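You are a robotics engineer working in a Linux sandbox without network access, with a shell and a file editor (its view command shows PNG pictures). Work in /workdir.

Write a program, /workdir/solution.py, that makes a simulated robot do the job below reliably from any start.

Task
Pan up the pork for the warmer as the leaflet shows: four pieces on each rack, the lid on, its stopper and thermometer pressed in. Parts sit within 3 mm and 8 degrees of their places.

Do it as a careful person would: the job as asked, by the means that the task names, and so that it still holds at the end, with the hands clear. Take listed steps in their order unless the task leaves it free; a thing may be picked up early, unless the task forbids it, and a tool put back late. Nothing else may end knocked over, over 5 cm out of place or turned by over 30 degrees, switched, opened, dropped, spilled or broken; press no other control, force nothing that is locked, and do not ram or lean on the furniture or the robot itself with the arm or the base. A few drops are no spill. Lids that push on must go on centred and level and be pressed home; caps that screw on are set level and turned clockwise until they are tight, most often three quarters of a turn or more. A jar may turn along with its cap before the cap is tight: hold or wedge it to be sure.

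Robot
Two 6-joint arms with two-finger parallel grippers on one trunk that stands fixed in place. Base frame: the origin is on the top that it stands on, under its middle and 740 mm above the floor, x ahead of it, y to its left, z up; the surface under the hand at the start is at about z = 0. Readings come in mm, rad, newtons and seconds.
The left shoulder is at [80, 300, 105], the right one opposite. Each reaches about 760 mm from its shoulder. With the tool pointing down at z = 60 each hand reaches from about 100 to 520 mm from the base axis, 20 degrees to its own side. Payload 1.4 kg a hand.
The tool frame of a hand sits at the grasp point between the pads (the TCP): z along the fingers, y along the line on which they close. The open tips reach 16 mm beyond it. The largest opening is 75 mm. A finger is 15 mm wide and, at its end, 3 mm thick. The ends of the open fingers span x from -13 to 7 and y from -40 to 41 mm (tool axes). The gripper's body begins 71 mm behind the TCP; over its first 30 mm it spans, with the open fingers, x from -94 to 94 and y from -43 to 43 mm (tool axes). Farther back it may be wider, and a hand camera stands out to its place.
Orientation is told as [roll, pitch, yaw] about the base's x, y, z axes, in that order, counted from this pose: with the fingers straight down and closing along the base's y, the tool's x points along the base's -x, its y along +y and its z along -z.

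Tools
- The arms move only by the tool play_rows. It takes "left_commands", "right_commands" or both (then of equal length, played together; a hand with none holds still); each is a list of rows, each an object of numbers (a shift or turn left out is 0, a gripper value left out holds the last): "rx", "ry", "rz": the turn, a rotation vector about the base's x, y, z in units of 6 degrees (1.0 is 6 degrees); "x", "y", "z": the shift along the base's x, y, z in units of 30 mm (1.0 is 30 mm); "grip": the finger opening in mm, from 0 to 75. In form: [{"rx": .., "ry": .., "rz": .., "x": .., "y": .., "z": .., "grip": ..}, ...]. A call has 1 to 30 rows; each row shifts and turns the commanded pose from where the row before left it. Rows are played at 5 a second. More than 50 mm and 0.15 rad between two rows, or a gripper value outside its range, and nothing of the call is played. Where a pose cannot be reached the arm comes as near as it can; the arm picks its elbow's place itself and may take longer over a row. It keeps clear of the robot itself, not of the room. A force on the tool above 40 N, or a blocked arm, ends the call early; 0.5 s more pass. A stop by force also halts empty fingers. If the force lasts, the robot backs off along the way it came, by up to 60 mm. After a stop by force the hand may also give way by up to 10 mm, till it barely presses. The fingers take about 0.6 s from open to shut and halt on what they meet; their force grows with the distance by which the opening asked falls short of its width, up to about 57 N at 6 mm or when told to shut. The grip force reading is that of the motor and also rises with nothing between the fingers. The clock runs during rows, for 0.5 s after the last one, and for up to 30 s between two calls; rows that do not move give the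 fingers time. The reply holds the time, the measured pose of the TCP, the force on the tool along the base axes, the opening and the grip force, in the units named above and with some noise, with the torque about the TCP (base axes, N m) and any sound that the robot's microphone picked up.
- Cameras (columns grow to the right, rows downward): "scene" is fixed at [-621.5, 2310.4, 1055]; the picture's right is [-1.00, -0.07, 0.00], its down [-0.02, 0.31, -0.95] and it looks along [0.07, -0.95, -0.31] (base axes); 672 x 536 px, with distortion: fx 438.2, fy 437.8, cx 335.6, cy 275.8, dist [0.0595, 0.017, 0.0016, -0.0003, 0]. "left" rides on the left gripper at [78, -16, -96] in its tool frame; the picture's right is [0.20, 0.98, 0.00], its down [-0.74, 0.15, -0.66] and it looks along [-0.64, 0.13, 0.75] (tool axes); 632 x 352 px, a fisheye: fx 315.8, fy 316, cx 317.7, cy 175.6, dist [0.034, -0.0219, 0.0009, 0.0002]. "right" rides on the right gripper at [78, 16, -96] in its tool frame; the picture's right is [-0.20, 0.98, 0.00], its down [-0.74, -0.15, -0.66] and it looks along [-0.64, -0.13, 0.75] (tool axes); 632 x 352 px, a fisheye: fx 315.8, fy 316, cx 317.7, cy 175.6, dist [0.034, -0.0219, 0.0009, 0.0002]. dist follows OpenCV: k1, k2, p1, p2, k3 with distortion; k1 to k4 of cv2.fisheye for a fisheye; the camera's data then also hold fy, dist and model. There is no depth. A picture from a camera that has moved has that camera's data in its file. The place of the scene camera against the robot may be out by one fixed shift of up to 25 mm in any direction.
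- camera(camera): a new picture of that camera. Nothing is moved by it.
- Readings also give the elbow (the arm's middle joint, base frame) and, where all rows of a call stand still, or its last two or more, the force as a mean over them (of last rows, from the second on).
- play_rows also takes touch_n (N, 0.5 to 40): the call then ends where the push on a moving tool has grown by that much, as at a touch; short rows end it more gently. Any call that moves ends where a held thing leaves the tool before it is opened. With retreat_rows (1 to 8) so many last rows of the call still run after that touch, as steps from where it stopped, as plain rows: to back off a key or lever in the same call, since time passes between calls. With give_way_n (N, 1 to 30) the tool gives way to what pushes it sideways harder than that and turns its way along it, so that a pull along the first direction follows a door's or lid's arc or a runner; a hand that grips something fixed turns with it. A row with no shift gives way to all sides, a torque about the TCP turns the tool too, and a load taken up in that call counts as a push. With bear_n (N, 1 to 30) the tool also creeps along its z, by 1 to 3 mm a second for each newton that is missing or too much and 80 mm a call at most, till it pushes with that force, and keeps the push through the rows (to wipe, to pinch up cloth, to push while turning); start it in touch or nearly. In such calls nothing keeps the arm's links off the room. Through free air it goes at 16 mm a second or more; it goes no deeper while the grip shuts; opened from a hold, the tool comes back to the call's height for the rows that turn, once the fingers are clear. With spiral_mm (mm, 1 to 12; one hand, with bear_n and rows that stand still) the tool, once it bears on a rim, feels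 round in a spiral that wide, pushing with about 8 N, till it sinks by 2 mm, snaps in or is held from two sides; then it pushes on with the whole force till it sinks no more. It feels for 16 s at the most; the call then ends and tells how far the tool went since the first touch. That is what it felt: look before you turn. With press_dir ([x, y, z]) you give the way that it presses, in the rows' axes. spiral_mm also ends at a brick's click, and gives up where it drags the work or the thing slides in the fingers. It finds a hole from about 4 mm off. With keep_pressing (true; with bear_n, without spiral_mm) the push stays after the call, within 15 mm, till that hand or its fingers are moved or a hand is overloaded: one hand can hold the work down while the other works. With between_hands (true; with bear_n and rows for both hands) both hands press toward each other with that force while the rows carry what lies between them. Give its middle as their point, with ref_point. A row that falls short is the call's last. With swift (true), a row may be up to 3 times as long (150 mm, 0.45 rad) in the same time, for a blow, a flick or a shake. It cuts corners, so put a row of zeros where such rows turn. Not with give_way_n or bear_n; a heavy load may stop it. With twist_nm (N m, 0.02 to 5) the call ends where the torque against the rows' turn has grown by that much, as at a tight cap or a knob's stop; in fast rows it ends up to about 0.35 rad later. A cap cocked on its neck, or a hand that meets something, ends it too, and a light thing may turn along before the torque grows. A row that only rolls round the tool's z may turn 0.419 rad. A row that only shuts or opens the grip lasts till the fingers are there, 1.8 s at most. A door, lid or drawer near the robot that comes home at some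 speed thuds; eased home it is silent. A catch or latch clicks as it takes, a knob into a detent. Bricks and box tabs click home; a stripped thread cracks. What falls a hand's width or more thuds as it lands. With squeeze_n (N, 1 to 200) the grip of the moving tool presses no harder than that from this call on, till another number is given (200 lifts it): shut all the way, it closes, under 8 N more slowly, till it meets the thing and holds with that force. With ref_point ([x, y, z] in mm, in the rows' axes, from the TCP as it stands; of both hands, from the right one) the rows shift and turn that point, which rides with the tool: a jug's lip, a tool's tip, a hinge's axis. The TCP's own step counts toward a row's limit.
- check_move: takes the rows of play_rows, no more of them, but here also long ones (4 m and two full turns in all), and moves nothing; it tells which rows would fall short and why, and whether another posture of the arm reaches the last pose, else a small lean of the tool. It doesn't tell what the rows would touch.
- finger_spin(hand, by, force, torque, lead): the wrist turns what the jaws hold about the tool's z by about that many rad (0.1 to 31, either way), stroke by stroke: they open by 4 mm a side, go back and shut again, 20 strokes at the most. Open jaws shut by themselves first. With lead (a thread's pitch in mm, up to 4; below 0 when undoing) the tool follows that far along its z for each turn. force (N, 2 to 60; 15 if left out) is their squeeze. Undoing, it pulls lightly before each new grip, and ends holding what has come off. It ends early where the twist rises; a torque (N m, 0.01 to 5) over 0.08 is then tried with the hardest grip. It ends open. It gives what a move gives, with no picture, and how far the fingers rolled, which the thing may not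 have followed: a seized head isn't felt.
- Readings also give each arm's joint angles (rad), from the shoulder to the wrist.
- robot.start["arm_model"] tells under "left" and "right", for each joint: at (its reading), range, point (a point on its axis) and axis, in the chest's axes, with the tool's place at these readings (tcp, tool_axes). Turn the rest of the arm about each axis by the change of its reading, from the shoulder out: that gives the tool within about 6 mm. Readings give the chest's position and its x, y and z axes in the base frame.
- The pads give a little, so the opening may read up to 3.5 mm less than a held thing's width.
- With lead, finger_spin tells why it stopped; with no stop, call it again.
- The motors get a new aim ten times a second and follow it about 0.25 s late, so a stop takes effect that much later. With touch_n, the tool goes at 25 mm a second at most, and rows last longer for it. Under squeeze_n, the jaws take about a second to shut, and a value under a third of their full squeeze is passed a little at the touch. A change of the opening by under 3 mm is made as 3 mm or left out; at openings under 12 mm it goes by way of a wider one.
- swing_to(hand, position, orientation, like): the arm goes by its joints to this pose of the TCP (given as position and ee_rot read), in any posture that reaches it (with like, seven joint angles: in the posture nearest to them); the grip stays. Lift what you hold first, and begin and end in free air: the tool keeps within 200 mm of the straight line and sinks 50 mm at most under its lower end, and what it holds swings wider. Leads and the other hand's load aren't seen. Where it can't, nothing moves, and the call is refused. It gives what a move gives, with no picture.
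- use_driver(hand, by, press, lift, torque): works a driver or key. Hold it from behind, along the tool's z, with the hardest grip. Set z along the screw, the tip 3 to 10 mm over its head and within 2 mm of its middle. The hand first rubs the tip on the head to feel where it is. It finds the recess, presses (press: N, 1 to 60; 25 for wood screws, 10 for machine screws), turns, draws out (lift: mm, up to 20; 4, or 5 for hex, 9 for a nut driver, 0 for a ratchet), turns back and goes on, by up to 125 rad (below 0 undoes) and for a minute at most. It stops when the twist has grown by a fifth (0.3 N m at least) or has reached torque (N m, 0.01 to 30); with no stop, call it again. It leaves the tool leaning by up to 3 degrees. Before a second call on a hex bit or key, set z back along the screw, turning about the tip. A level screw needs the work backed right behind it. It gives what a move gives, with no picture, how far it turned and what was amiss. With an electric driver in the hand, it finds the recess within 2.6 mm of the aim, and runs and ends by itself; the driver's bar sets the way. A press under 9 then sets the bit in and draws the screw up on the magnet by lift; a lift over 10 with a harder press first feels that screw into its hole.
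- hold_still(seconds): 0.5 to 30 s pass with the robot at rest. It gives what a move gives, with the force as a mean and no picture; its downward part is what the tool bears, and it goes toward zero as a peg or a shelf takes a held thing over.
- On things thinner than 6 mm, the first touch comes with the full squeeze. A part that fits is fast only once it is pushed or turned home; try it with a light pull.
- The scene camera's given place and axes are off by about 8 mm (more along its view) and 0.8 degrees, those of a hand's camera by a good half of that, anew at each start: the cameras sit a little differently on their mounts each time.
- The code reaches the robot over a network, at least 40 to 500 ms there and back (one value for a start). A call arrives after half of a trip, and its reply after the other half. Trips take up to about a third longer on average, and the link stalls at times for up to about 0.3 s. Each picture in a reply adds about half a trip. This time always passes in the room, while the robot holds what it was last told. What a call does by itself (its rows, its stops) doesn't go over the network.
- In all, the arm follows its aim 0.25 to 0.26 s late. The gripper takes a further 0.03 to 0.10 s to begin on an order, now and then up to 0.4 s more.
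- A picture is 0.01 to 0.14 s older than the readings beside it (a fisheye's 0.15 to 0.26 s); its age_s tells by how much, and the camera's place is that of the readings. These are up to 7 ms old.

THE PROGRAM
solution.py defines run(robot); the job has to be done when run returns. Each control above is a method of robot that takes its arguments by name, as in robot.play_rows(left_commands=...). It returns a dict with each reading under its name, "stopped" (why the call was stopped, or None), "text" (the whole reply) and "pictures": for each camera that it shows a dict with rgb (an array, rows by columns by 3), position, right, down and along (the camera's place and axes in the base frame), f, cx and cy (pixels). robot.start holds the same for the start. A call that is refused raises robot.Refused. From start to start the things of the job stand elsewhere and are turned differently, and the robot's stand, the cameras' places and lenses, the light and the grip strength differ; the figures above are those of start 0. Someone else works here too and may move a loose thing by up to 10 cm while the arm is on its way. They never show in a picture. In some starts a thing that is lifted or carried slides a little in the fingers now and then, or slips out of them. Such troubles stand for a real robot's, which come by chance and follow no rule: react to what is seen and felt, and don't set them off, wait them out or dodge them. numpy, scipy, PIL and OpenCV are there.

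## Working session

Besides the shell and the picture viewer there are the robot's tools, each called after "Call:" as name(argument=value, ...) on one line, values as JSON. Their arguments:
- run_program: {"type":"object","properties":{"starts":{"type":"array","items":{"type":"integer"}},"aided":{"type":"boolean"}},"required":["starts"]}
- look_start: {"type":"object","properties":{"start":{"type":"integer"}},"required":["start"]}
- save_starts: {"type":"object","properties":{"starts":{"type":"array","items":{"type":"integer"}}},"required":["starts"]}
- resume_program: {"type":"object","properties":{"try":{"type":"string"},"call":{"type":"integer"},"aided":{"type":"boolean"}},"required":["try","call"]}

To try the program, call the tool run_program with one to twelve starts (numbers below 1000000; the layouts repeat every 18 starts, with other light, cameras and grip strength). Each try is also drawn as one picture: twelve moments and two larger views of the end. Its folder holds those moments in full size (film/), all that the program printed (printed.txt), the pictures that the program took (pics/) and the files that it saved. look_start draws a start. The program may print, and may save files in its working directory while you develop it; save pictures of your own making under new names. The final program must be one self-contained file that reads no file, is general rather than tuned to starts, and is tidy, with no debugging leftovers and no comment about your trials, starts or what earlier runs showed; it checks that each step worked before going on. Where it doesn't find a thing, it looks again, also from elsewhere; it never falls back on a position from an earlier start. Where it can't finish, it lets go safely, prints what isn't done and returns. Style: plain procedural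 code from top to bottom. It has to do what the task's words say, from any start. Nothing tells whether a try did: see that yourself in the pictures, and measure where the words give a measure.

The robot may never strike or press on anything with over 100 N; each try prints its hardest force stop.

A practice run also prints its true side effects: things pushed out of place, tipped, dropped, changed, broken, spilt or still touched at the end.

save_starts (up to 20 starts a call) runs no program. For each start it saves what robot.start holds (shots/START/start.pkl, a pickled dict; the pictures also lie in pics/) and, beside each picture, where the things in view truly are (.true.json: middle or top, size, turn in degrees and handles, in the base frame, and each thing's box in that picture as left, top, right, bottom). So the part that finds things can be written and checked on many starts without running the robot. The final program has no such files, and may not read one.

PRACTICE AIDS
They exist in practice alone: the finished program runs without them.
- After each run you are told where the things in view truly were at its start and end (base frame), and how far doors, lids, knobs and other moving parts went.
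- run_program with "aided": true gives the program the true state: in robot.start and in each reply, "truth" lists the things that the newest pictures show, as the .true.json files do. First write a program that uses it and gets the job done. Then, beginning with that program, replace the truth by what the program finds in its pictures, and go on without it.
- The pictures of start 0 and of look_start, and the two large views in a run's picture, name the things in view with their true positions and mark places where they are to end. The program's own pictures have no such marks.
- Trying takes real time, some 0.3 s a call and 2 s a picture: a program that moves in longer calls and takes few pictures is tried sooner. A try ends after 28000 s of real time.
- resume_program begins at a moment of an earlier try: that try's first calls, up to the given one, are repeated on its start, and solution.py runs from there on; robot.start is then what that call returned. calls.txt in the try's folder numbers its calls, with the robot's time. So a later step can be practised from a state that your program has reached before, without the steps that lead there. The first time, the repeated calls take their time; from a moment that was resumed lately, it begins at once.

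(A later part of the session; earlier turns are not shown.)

```bash
cd /workdir; cat src/i_look.py
```

```text
# ------------------------------------------------------------------ looking

SURVEY = [((-1.4, -0.2, 1.4, 1.4, 1.2, 1.9), 75), ((-1.3, 0.5, 0.7, 1.4, 0.8, 1.9), 75),
          ((-0.5, -0.4, 1.8, 1.4, 0.7, 1.9), 75), ((-0.7, 0.0, 1.4, 1.3, 0.6, 1.9), 0),
          ((0.3, 0.4, 0.8, 1.4, 1.1, 1.9), 0), ((0.3, 0.1, 1.3, 1.2, 0.7, 1.9), 0),
          ((0.3, -0.3, 1.75, 1.4, 1.57, 0.0), 75), ((1.2, -0.6, 2.0, 1.4, 2.6, -1.9), 0),
          ((0.2, -0.2, 1.7, 1.4, 2.5, -1.9), 0), ((-0.6, -0.1, 1.5, 1.4, 2.2, -1.5), 75)]
WANDER = np.array([0.25, 0.25, 0.05, 0.02 * DEG, 0.02 * DEG, 0.1 * DEG])
ASKANCE = np.array(list(product((-0.5, 0.5), (-0.5, 0.5), [0.75])))
PLAY_IN_THE_FINGERS = np.array([1.2, 0.4, 1.2, 1 * DEG, 2.5 * DEG, 1.5 * DEG])
SLIDE_IN_THE_FINGERS = np.array([7.0, 0.4, 7.0, 2 * DEG, 10 * DEG, 3 * DEG])


def missing(world):
    return [thing for thing in world.things if thing.pose is None]


def note_table(world):
    """The table reaches at least as far to the sides as the things on it."""
    sides = np.vstack([carry(thing.pose, hull(thing.kind)) for thing in world.things if thing.pose is not None])[:, 1]
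    world.table = np.array([(0, sides.min()), (WALL_X - 20, sides.max())])


def tour(world, stray=0.0):
    """Pictures of the whole table from both hands."""
    views = []
    for arm in (world.arms["right"], world.arms["left"]):
        for posture, opening in SURVEY:
            with suppress(Setback):
                make_room(world, arm)
                travel(world, arm, posture + stray * world.random.uniform(-1, 1, 6), opening)
                views.append(take_view(world, arm))
                if opening:
                    find_camera_mount(arm, views[-1])
    return views


def find_missing(world, views):
    """Search pictures for the things that have no pose; the large ones first, for the others may stand on them."""
    for small in (False, True):
        things = [thing for thing in missing(world) if (thing.kind.name in SMALL) == small]
        if things:
            identify(world, views, things, sight_table(world, views, things))


def survey(world):
    """Find all things and the errors of the arms."""
    for kind in WANTED:
        add_thing(world, kind)
    world.pan = world.things[WANTED.index(PAN)]
    world.unexplored = [(shift(), np.array([slab(350, 900, 0, 0, 100, 480)]))]
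    views = tour(world)
    landmarks = [thing for thing in world.things if thing.kind in (PAN, GRATE, LOW_RACK, TALL_RACK)]
    candidates = sight_table(world, views, landmarks)
    calibrate(world, landmarks, candidates)
    identify(world, views, landmarks, candidates)
    find_missing(world, views)
    if missing(world):
        find_missing(world, tour(world, 0.1))
    world.unexplored = []
    note_table(world)


def follow(world, view, thing):
    """Search a picture for a thing that is no longer where it was; what it carries goes along."""
    memory, before = remember(world), thing.pose
    height = foot(thing.kind, before)[2]
    floors = {height} if thing.place else {0.0, height * (height > 10)}
    candidates = chain.from_iterable(sightings(world, view, [thing], before[:3, 3], 140, floor) for floor in floors)
    for sighting in sorted(candidates, key=lambda sighting: -sighting.quality):
        if adopt(world, thing, sighting):
            if thing.kind.period == np.pi:
                thing.pose = headed_like(thing.pose, before)
            for rider in riders(world, thing):
                forget(world, rider, thing.pose @ inverse(before) @ rider.pose, NEAR / 2)
            return True
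        recall(world, memory)
    return False


def skin_in_sight(world, view, thing):
    """The points of a piece's skin that a picture shows squarely, and which of them look like meat."""
    samples = carry_edges(thing.pose, thing.kind.skin)
    samples = samples[np.sum(unit(view.camera[:3, 3] - samples[:, :3]) * samples[:, 9:12], 1) > 0.4]
    points = samples[in_sight(view, samples, blinds(world, thing)[0]), :3]
    if len(points) < 0.25 * len(samples):
        return points[:0], np.zeros(0, bool)
    return points, sample(view.images[MEAT], project(carry(inverse(view.camera), points))) > 0.5


def mottle_at(view, points):
    """The pattern of meat at points in the tool frame, scaled so that equal patterns have the product 1."""
    values = sample(view.images[MOTTLE], project(carry(inverse(view.arm.camera), points)))
    return unit(values - values.mean(-1, keepdims=True))


def note_mottle(world, arm, thing):
    """Note how the piece that has just been taken looks; false if there is no meat between the fingers."""
    view = take_view(world, arm)
    points, is_meat = skin_in_sight(world, view, thing)
    thing.marks = carry(inverse(tool_pose(arm)), points[is_meat])
    thing.mottle = mottle_at(view, thing.marks) if is_meat.any() else None
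    return is_meat.sum() >= 0.5 * len(points)


def track_grip(view, thing):
    """See by its mottle how a held piece has slid and turned between the fingers."""
    if thing.mottle is None:
        return False
    best = np.zeros(3)
    for size, counts in ((1, (9, 9, 21)), (0.3, (7, 7, 11)), (0.08, (5, 5, 7))):
        tries = best + size * np.array(list(product(*(np.linspace(-1, 1, count) for count in counts))))
        moves = turn(1, tries[:, 2] * 40 * DEG)
        moves[:, [0, 2], 3] = 12 * tries[:, :2]
        matches = mottle_at(view, carry(moves, thing.marks)) @ thing.mottle
        index = np.argmax(matches - 0.12 * length(tries) ** 2)
        best = tries[index]
    if matches[index] > 0.45:
        thing.grip = moves[index] @ thing.first_grip
        thing.pose = tool_pose(view.arm) @ thing.grip
    return matches[index] > 0.45


def refit_grip(world, view, thing):
    """See how the held thing sits in the fingers; it has slid if another seat is clearly shown."""
    tool = view.camera @ inverse(view.arm.camera)
    expected, kind = tool @ thing.first_grip, HELD_THERMOMETER if thing.kind is THERMOMETER else thing.kind
    lever = np.kron(np.eye(2), tool[:3, :3])
    lever[:3, 3:] = np.cross(tool[:3, :3].T, expected[:3, 3] - carry(tool, 8 * UP[None])).T
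    noise = fit_noise(kind, expected[:3, 3] - view.camera[:3, 3])
    spread, wide = (lever @ np.diag(sizes ** 2) @ lever.T for sizes in (PLAY_IN_THE_FINGERS, SLIDE_IN_THE_FINGERS))
    found = fit(view, kind, expected, spread + noise, blinds(world, thing))
    slid = found.score < kind.needed or found.surprise > 16
    if slid:
        needed, spread = max(thing.kind.needed, found.score + 0.15 if found.surprise < 16 else 0), wide
        fits = [fit(view, kind, expected, spread + noise, blinds(world, thing), start) for start in (None, found.pose)]
        found = max(fits, key=lambda other: other.score)
        if found.score < needed or found.surprise > 16:
            return False
    thing.pose = nudge(expected, spread @ np.linalg.solve(spread + noise, found.step))
    thing.grip = inverse(tool) @ thing.pose
    if slid:
        thing.first_grip = thing.grip
    return True


def verify(world, view, thing):
    """Whether a picture shows a thing where it is expected, and whether it shows clearly that it has gone."""
    if thing.kind is PORK:
        _, is_meat = skin_in_sight(world, view, thing)
        return is_meat.sum() > 0.6 * len(is_meat), is_meat.sum() < 0.4 * len(is_meat)
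    found = (observe if is_exact(thing.kind) else examine)(world, view, thing)
    return found.good, found.share > 0.6 and found.score < 0.4 * thing.kind.needed


def look(world, arm, wanted=None):
    """Take a picture and bring all that it shows up to date.

    What has clearly gone, or is wanted and not seen, is searched for, unless a load is in the way of the camera.
    """
    view, lost = take_view(world, arm), []
    for thing in sorted(world.things, key=lambda thing: (thing.kind.roughness, thing.kind is PAN)):
        thing.seen = False
        if thing is arm.held:
            thing.seen = track_grip(view, thing) if thing.kind is PORK else refit_grip(world, view, thing)
        elif thing.pose is not None and not thing.covered and length(thing.pose[:3, 3] - view.camera[:3, 3]) < 480:
            loosen(world, thing, WANDER)
            thing.seen, gone = verify(world, view, thing)
            if (gone and not thing.place) or (thing is wanted and not thing.seen and thing.kind is not PORK):
                lost.append(thing)
    for thing in lost:
        thing.seen = not arm.held and follow(world, view, thing)
        thing.checked = False
    return view


def viewpoint(world, points, distance, directions, stray, used):
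    """An empty hand and a posture from which it sees some points, from near one of the directions but a new one."""
    centre, offers = points.mean(0), []
    screens = solids(thing for thing in world.things if thing.kind.opaque)
    for arm in [arm for arm in world.arms.values() if not arm.held]:
        wished = unit(world.random.choice(directions, 8000))
        away = unit(world.random.normal(wished, (stray, stray, 0)))
        cameras = np.tile(np.eye(4), (len(away), 1, 1))
        cameras[:, :3, :3] = Rotation.random(len(away), world.random).as_matrix()
        cameras[:, :3, 3] = centre + away * distance * world.random.uniform(0.9, 1.25, (len(away), 1))
        joints = joints_for(arm, cameras @ inverse(arm.camera))
        good = np.flatnonzero((joint_room(joints) > 0.08) & (np.sum(cameras[:, :3, 2] * away, 1) < -0.6))
        hidden = 1 - in_picture(Record(camera=cameras[good], free=free_pixels(arm)), points).mean(1)
        sight_lines = centre + away[good, None] * np.linspace(60, distance, 12)[:, None]
        costs = 5000 * hidden + length((joints[good] - arm.joints) * LEVERS) + 500 * length(away - wished)[good] ** 2
        costs += sum(800 * np.exp(-(length(away[good] - side) / 0.4) ** 2) for side in used)
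        costs += 2000 * (distance_to(screens, sight_lines, 5).min(1) < 5)
        costs += 500 * like_failures(arm, cameras[good] @ inverse(arm.camera)) + 600 * (joints[good, 2] < BENT_ELBOW)
        free = clearance(arm, joints[good], obstacles(world), arm.opening) > MARGIN_ON_THE_WAY
        offers += [(cost, arm, joints[index], away[index]) for cost, index in zip(costs[free], good[free])]
    if not offers and stray < 0.5:
        return viewpoint(world, points, distance, directions, stray + 0.2, used)
    if not offers:
        raise Setback("no place to look from")
    _, arm, posture, side = min(offers, key=lambda offer: offer[0])
    used.append(side)
    return arm, posture


def surroundings(thing, margin):
    """A grid of points at half a thing's height that reaches beyond it by a margin."""
    half = (np.abs(thing.kind.slabs[:, :2]) + thing.kind.slabs[:, 3:5] + thing.kind.slabs[:, 6:7]).max(0) + margin
    grid = np.array(list(product(np.linspace(-1, 1, 9) * half[0], np.linspace(-1, 1, 5) * half[1], [0])))
    return carry(thing.pose, grid + middle(thing.kind, shift()))


def look_at(world, thing, points, distance, directions=(UP,), stray=0.02, used=None):
    """Go and look at a thing from where these points are in view."""
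    arm, posture = viewpoint(world, points, distance, directions, stray, [] if used is None else used)
    make_room(world, arm)
    travel(world, arm, posture)
    return look(world, arm, thing)


def above(thing):
    """The directions from which a thing is measured: pork from over its ends, where their height does not matter,
    and anything else from over its top, even if it has fallen over."""
    leans = np.outer((-0.2, 0.2), thing.pose[:3, 0]) if thing.kind is PORK else 0.7 * thing.pose[None, :3, 2]
    return unit(UP + leans * [1, 1, 0])


def centre_pork(world, view, thing):
    """Measure a piece from over both ends; the picture at hand serves for one if it was taken from there."""
    centre, views = middle(PORK, thing.pose), []
    towards = unit(view.camera[:3, 3] - centre)
    loosen(world, thing, (3, 3, 0, 0, 0, 0))
    for direction in sorted(above(thing), key=lambda direction: -direction @ towards):
        if length(direction - towards) > 0.08 or length(view.camera[:3, 3] - centre) > 260:
            view = look_at(world, thing, surroundings(thing, 10), 190, [direction])
        if thing.seen and measure_pork(world, view, thing):
            views.append(view)
    if not thing.place:
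        thing.pose = at_rest(world, thing, thing.pose)
    if len(views) == 2:
        note_shape(world, views, thing)


def inspect(world, thing):
    """Measure a thing from above; if it isn't there, look from several sides and at last on the whole table."""
    near, before, used = 190 if thing.kind.name in SMALL else 280, thing.pose, []
    for margin, distance, stray in ((10, near, 0.02), (30, 240, 0.4), (80, 320, 0.4), (80, 320, 0.4), (80, 320, 0.4)):
        view = look_at(world, thing, surroundings(thing, margin), distance, above(thing), stray, used)
        if thing.kind is PORK:
            found = examine(world, view, thing)
            thing.seen = (found.good and found.surprise < 10) or follow(world, view, thing) or thing.seen
        if thing.seen:
            break
    if not thing.seen and not riders(world, thing):
        thing.pose = thing.place = None
        return find_missing(world, tour(world, 0.1))
    if thing.kind is PORK:
        centre_pork(world, view, thing)
    if len(thing.kind.rests) > 1 and not thing.snapped:
        second = look_at(world, thing, surroundings(thing, 10), near, ASKANCE + above(thing) * [1, 1, 0], 0.1)
        choose_rest(world, [view, second], thing)
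    if thing.kind.twins and not riders(world, thing):
        aim(world, view)
        thing.pose = thing.pose @ best_twin(view, thing.kind, thing.pose, blinds(world, thing))[0]
    if thing.kind is LID and thing.place:
        points = np.vstack([surroundings(thing, 10), surroundings(thing.place.parent, 20)])
        look_at(world, thing, points, 360, ASKANCE @ thing.pose[:3, :3].T, 0.1)
    thing.checked = len(used) == 1 or length((thing.pose - before)[:3, 3]) < 5
```

```bash
cd /workdir; cat src/e_filter.py; cat dev/snap.py; cat dev/ed.py
```

```text
# ------------------------------------------------------------------ the estimate of arms and things

# An arm's errors: joint offsets, joint give per N m, a drift that fades with posture, and its mount.
OFFSETS, GIVE, DRIFT, BASE = slice(0, 6), slice(6, 12), slice(12, 18), slice(18, 24)
USUAL_ERRORS = np.r_[np.r_[np.zeros(6), 0, 0.06, 0, 0.15, 0.75, 0, np.zeros(6)] * DEG, 2.8, 0, -1, 0, -0.87 * DEG, 0]
ERROR_SIZES = np.r_[np.r_[0.6, 0.6, 0.7, 2.7, 1.8, 2.7, 0.001, 0.03, 0.03, 0.2, 0.25, 0.3,
                          0.1, 0.08, 0.1, 0.15, 0.15, 0.15] * DEG, 11, 4, 4, np.array([0.3, 0.55, 0.1]) * DEG]
BACKLASH = np.array([0.14, 0, 0, 0, 0.04, 0.04]) * DEG
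MOUNT_SIZES = np.array([6, 5, 6, 0.5 * DEG, 0.5 * DEG, 0.5 * DEG])


def new_world(robot):
    arms = {hand: Record(hand=hand, errors=USUAL_ERRORS.copy(), slot=slice(24 * index, 24 * index + 24),
                         camera=camera_mount(hand), mount_spread=np.diag(MOUNT_SIZES ** 2), mounted=False, held=None,
                         joints=np.zeros(6), last_look=np.zeros(6), slack=np.zeros(6), failures=[])
            for index, hand in enumerate(SIDE)}
    world = Record(robot=robot, arms=arms, things=[], spread=np.diag(np.tile(ERROR_SIZES, 2) ** 2),
                   unexplored=[], random=np.random.default_rng(0))
    note(world, robot.start)
    return world


def note(world, reply):
    """Take in the readings of a reply."""
    world.clock = reply["clock"]
    for hand, arm in world.arms.items():
        joints = np.delete(reply[hand + "_joint angles"], 2)
        arm.slack = np.clip(arm.slack - (joints - arm.joints), -BACKLASH, BACKLASH)
        arm.joints, arm.opening = joints, reply[hand + "_grip_width"]
        if arm.held:
            move(world, arm.held, tool_pose(arm) @ arm.held.grip)
    return reply


def riders(world, thing):
    """The things that have been put on or into this one."""
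    direct = [other for other in world.things if other.place and other.place.parent is thing]
    return direct + [rider for other in direct for rider in riders(world, other)]


def move(world, thing, pose):
    """Give a thing a new pose; what it carries goes along."""
    change = pose @ inverse(thing.pose)
    for moved in [thing, *riders(world, thing)]:
        moved.pose = change @ moved.pose


def joint_errors(arm, joints, load=None):
    load = (arm.held.kind.mass if arm.held else 0.0) if load is None else load
    torques = weight_torques(arm.hand, links(arm.hand, joints), load)
    return arm.errors[OFFSETS] + arm.errors[DRIFT] + arm.errors[GIVE] * torques


def mount_error(arm):
    return nudge(mount(arm.hand), arm.errors[BASE]) @ inverse(mount(arm.hand))


def true_links(arm, joints):
    """Where the links truly are at these joint readings."""
    return mount_error(arm) @ links(arm.hand, joints + joint_errors(arm, joints))


def tool_pose(arm):
    return true_links(arm, arm.joints + arm.slack)[6]


def joints_for(arm, tool):
    """The joint readings at which the tool truly has this pose."""
    joints = solve_joints(arm.hand, inverse(mount_error(arm)) @ tool)
    return joints - joint_errors(arm, joints)


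def turned_spread(pose, sizes):
    """The spread in table axes of errors whose sizes are given along the pose's heading."""
    axes = np.kron(np.eye(2), turn(2, heading(pose))[:3, :3])
    return axes @ np.diag(np.square(sizes)) @ axes.T


def add_thing(world, kind):
    count = len(world.spread)
    world.spread = np.pad(world.spread, (0, 6))
    world.things.append(Record(kind=kind, slot=slice(count, count + 6), pose=None, place=None, seen=False,
                               checked=False, handled=False, covered=False, snapped=False, corrections=0, misses=0,
                               odds=np.float64(ROLLS == 0), shape_odds=1.0, lay=np.full(3, np.inf)))
    return world.things[-1]


def forget(world, thing, pose, sizes):
    """Start a thing's estimate anew at this pose."""
    thing.pose, thing.checked = pose, False
    world.spread[thing.slot] = world.spread[:, thing.slot] = 0
    world.spread[thing.slot, thing.slot] = turned_spread(pose, sizes)


def loosen(world, thing, sizes):
    world.spread[thing.slot, thing.slot] += turned_spread(thing.pose, sizes)


def solids(things):
    return [(thing.pose, thing.kind.slabs) for thing in things if thing.pose is not None]


def blinds(world, thing):
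    """The solids that may hide a thing, and those against which its outline would not show."""
    others, is_rack = [other for other in world.things if other is not thing], thing.kind in (LOW_RACK, TALL_RACK)
    return (solids(other for other in others if other.kind.opaque),
            solids(other for other in others
                   if other.kind.channel == thing.kind.channel != GREY or (is_rack and other.kind is LEAFLET)))


def aim(world, view):
    """Bring a view's camera pose up to date; the drift of other postures is forgotten on the way."""
    arm = view.arm
    kept = np.exp(-length(view.joints - arm.last_look) / 1.2)
    arm.last_look = view.joints
    arm.errors[DRIFT] *= kept
    index = np.arange(arm.slot.start, arm.slot.stop)[DRIFT]
    world.spread[index] *= kept
    world.spread[:, index] *= kept
    world.spread[index, index] += (1 - kept ** 2) * ERROR_SIZES[DRIFT] ** 2
    view.camera = true_links(arm, view.joints)[6] @ arm.camera


def arm_effect(world, arm, joints, point):
    """How the errors of the estimate shift and turn a point that rides with the hand."""
    frames = true_links(arm, joints)
    axes = joint_axes(arm.hand, frames)
    by_joint = np.hstack([np.cross(axes, point - frames[:6, :3, 3]), axes]).T
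    by_mount = np.eye(6)
    by_mount[:3, 3:] = np.cross(np.eye(3), point - mount(arm.hand)[:3, 3]).T
    effect = np.zeros((6, len(world.spread)))
    effect[:, arm.slot] = np.hstack([by_joint, by_joint * weight_torques(arm.hand, frames), by_joint, by_mount])
    return effect


def is_exact(kind):
    """Whether a model is so true to its thing that any view of it tells where it is."""
    return kind.roughness < 1


def fit_noise(kind, ray):
    """What a fit to one picture may be off by, for the model is not exact; most of it along the ray."""
    span = length(kind.slabs[:, 3:5] + kind.slabs[:, 6:7]).max()
    error = kind.roughness / 1.5 + length(ray) / 1500
    noise = np.diag(np.square([error] * 3 + [2 * error / span] * 2 + [error / span]))
    noise[:3, :3] += np.outer(ray, ray) * (error / span) ** 2
    return noise


def absorb(world, effect, spread, step, new_spread):
    """Kalman update: a quantity that was expected with this spread has moved by step and has new_spread."""
    gain = np.linalg.solve(spread, effect @ world.spread).T
    change = gain @ step
    world.spread -= gain @ (spread - new_spread) @ gain.T
    world.spread = (world.spread + world.spread.T) / 2
    for arm in world.arms.values():
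        arm.errors = arm.errors + change[arm.slot]
    for thing in world.things:
        if thing.pose is not None:
            thing.pose = nudge(thing.pose, change[thing.slot])


def examine(world, view, thing, start=None):
    """Fit a thing where it is expected."""
    aim(world, view)
    centre = thing.pose[:3, 3]
    effect = -arm_effect(world, view.arm, view.joints, centre)
    effect[:, thing.slot] = np.eye(6)
    spread = effect @ world.spread @ effect.T + fit_noise(thing.kind, centre - view.camera[:3, 3])
    found = fit(view, thing.kind, thing.pose, spread, blinds(world, thing), start)
    found.good = found.score > thing.kind.needed and found.share > 0.15 and found.surprise < 28
    found.effect, found.prior = effect, spread
    return found


def observe(world, view, thing, start=None):
    """Fit a thing where it is expected and, if it is there, learn from the fit."""
    found = examine(world, view, thing, start)
    if found.good:
        absorb(world, found.effect, found.prior, found.step, found.spread)
    return found


def silhouette(view, thing):
    """The spots that a piece of pork covers in the level plane through its middle, in its own frame."""
    grid = ground((0, 0), 64, 18, 0.5)[:, 68:-68]
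    pixels = project(carry(inverse(view.camera) @ thing.pose, grid))
    flesh, core = sample(view.images[FLESH], pixels), np.all(np.abs(grid[..., :2]) < (35, 12), -1)
    meat = (sample(view.images[MEAT], pixels) > 0.36) & (flesh > 0.3 * np.median(flesh[core]))
    labels = cv2.connectedComponents(cv2.morphologyEx(np.uint8(meat), cv2.MORPH_OPEN, np.ones((11, 5))))[1]
    return grid[labels == np.bincount(labels[labels > 0], minlength=2).argmax()][:, :2]


def measure_pork(world, view, thing):
    """Fit the box that all pieces fill, whatever their shape, to the sides of one and to its end under the camera."""
    aim(world, view)
    spots = silhouette(view, thing)
    if len(spots) < 5000:
        return False
    eye = (inverse(thing.pose) @ view.camera)[:3, 3]
    end = np.array([np.sign(eye[0]), 0])
    centre = (spots.min(0) + spots.max(0)) / 2 + end * (np.ptp(spots, axis=0) - PORK_BOX) / 2
    parallax = 6 * (eye[:2] - end * PORK_BOX / 2) / eye[2]
    excess = np.maximum(np.abs(np.ptp(spots, axis=0) - PORK_BOX) - (3, 1), 0)
    effect = -arm_effect(world, view.arm, view.joints, thing.pose[:3, 3])
    effect[:, thing.slot] = np.eye(6)
    effect = thing.pose[:3, :2].T @ effect[:3]
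    noise = np.diag(0.8 ** 2 + parallax ** 2 + (excess / 2) ** 2 + (excess / 3) ** 4)
    absorb(world, effect, effect @ world.spread @ effect.T + noise, centre, np.zeros((2, 2)))
    return True


def remember(world):
    return world.spread.copy(), [(item, vars(item).copy()) for item in [*world.arms.values(), *world.things]]


def recall(world, memory):
    world.spread = memory[0].copy()
    for item, fields in memory[1]:
        vars(item).update(fields)


# ------------------------------------------------------------------ pictures

FINGER = np.array([(6.7, 0, 16), (6.7, 2.6, 16), (-5.5, 0, 16), (-5.5, 2.6, 16),
                   (6.7, 0, -10.4), (6.7, 7.5, -10.4), (-27, 0, -10.4), (-27, 7.5, -10.4),
                   (6.7, 2, -53.3), (6.7, 25.5, -53.3), (-64, 2, -53.3), (-64, 25.5, -53.3),
                   (6.7, 2, -72), (6.7, 25.5, -72), (-64, 2, -72), (-64, 25.5, -72)])


def free_pixels(arm):
    """The part of the picture that the gripper does not cover."""
    free = np.ones((HEIGHT, WIDTH), np.uint8)
    parts = [FINGER[rows] * [1, side, 1] + [0, side * arm.opening / 2, 0]
             for side in (1, -1) for rows in (slice(0, 8), slice(4, 16))]
    shares = np.linspace(0, 1, 5)[:, None, None, None]
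    for corners in parts + [loop(45, 48, 0, -60, -38)[::7], loop(45, 48, 0, -75, -38)[::7]]:
        dense = (shares * corners + (1 - shares) * corners[:, None]).reshape(-1, 3)
        cv2.fillConvexPoly(free, cv2.convexHull(project(carry(inverse(arm.camera), dense)).astype(np.int32)), 0)
    return cv2.erode(free, np.ones((9, 9)), borderValue=0) > 0


def blur(image, sigma):
    return cv2.GaussianBlur(np.float32(image), (0, 0), sigma)


def spread_out(image, size):
    return cv2.dilate(image, np.ones((size, size)))


def channels(rgb):
    """Local contrast, four cuts of a redness that is blind to grey, brass and colour cast, and the meat's
    coarse and fine pattern without its glints."""
    grey, smooth = blur(rgb.mean(2), 0.5) + 12, blur(rgb, 0.7)
    redness = np.log(smooth + 12) @ np.float32([1, -1.6, 0.6])
    cast = np.median(redness[np.abs(redness - np.percentile(redness[::5], 30)) < 0.1])
    redness -= cast
    meat = blur(cv2.medianBlur(4 * np.clip(redness, 0.08, 0.24), 5), 0.7)
    red = np.maximum(smooth @ np.float32([np.exp(-cast), -1.6, 0.6]), 0)
    red *= spread_out(np.clip(4 * redness - 1.4, 0, 1), 9) / np.maximum(blur(spread_out(red, 15), 5), 15)
    flesh = blur(rgb, 1) @ np.float32([np.exp(-cast) + 0.3, -1.6, 0.6])
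    pattern = np.log(np.maximum(rgb @ np.array([1, 0, -0.7]), 0) + 15)
    return [grey / blur(grey, 12), meat, red, np.clip(-3 * redness, 0.1, 0.7), flesh,
            blur(pattern, 1.5) - blur(pattern, 10), blur(pattern, 0.8) - blur(pattern, 4)]


def take_view(world, arm):
    rgb = world.robot.camera(camera=arm.hand)["pictures"][arm.hand]["rgb"]
    view = Record(arm=arm, joints=arm.joints + arm.slack, free=free_pixels(arm), images=channels(rgb))
    aim(world, view)
    return view


def find_camera_mount(arm, view):
    """Correct the camera's place on the hand from the edges of the open fingers."""
    edges = []
    for side in (1, -1):
        corners = FINGER * [1, side, 1] + [0, side * arm.opening / 2, 0]
        far_edge = [(-5.6, side * arm.opening / 2, 15.3), (-48, side * (arm.opening / 2 + 2.2), -34.6)]
        edges += [strip(corners[[0, 1, 5, 9]], 2, bright=-side, up=(1, 0, 0)),
                  strip(far_edge, 3, bright=side, up=(1, 0, 0))]
    on_hand = Record(camera=arm.camera, images=view.images, free=np.indices((HEIGHT, WIDTH))[0] < 295)
    fingers, steps = model("fingers", [], edges), product((-6, 6), (-6, 6), (-20, -10, 0, 10, 20))
    starts = [None] if arm.mounted else [shift(*arm.camera[:3, :3] @ step) for step in steps]
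    found = max((fit(on_hand, fingers, np.eye(4), arm.mount_spread, start=start) for start in starts),
                key=lambda found: found.score)
    if found.score > 0.55 and found.surprise < 28:
        arm.camera, arm.mounted = inverse(found.pose) @ arm.camera, True
        arm.mount_spread = found.spread + np.diag((MOUNT_SIZES / 30) ** 2)


from lib import *
import io
_KINDS={k.name:k for k in WANTED}
NAME={'pan':'small roaster pan','low rack':'low pan rack','tall rack':'tall pan rack','lid':'domed pan lid','grate':'cooling grate','pork':'pork piece','stopper':'vent stopper','thermometer':'pan thermometer','leaflet':'leaflet'}
def loads(b,robot=None):
    u=pickle.Unpickler(io.BytesIO(b));u.persistent_load=lambda k:Record if k=='Record' else robot if k=='robot' else _KINDS[k];return u.load()
_R={}
def snaps(run):
    if run not in _R:
        L=[e for e in entries('/workdir/runs/'+run) if e[1]=='camera' and e[2]['camera']!='scene'];files=pics('/workdir/runs/'+run)
        files=files[len(files)-len(L):]
        _R[run]={n:(a['camera'],d,f) for (n,_,a,d),f in zip(L,files) if 'world' in d}
    return _R[run]
def snap(run,n):
    """world as it was before the picture of call n, its arm, the picture and the truth"""
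    h,d,f=snaps(run)[n];rgb=cv2.imread(f)[...,::-1].copy()
    w=loads(d['world'],Record(camera=lambda camera:{'pictures':{camera:{'rgb':rgb}}}));return w,w.arms[h],rgb,d.get('truth',[])
def one(w,kind): return [t for t in w.things if t.kind is kind][0]
def true_of(w,t,T):
    us=[u for u in T if u['name']==NAME.get(t.kind.name)];c=middle(t.kind,w.gauge@t.pose)
    return min(us,key=lambda u:length(c-u['centre'])) if us else None
def label(im,s): cv2.putText(im,str(s),(5,im.shape[0]-8),0,.7,(0,255,255),2);return im
if __name__=='__main__':
    import sys
    kinds=[_KINDS[k.replace('_',' ')] for k in sys.argv[1].split(',')];ims=[]
    for a in sys.argv[2:]:
        if 'start' in a: run=a;continue
        w,arm,rgb,T=snap(run,int(a));v=look(w,arm);aim(w,v);sets=[]
        for t in w.things:
            if t.kind in kinds and t.pose is not None:
                f=fit(v,t.kind,t.pose,np.diag([.3,.3,.3,.002,.002,.002])**2,blinds(w,t))
                if hasattr(f,'edges'): sets.append((f.edges,f.found))
        ims.append(label(show(rgb,sets,v.camera,1.5),a))
    grid(ims,2)
def sub(f,*pairs):
    f=f if '/' in f else '/workdir/src/'+f
    s=open(f).read()
    for a,b in pairs:
        assert s.count(a)==1,(f,a,s.count(a))
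        s=s.replace(a,b)
    open(f,'w').write(s)
def between(f,a,b,new):
    f=f if '/' in f else '/workdir/src/'+f
    s=open(f).read();i=s.index(a);j=s.index(b,i) if b else len(s)
    open(f,'w').write(s[:i]+new+s[j:])
```

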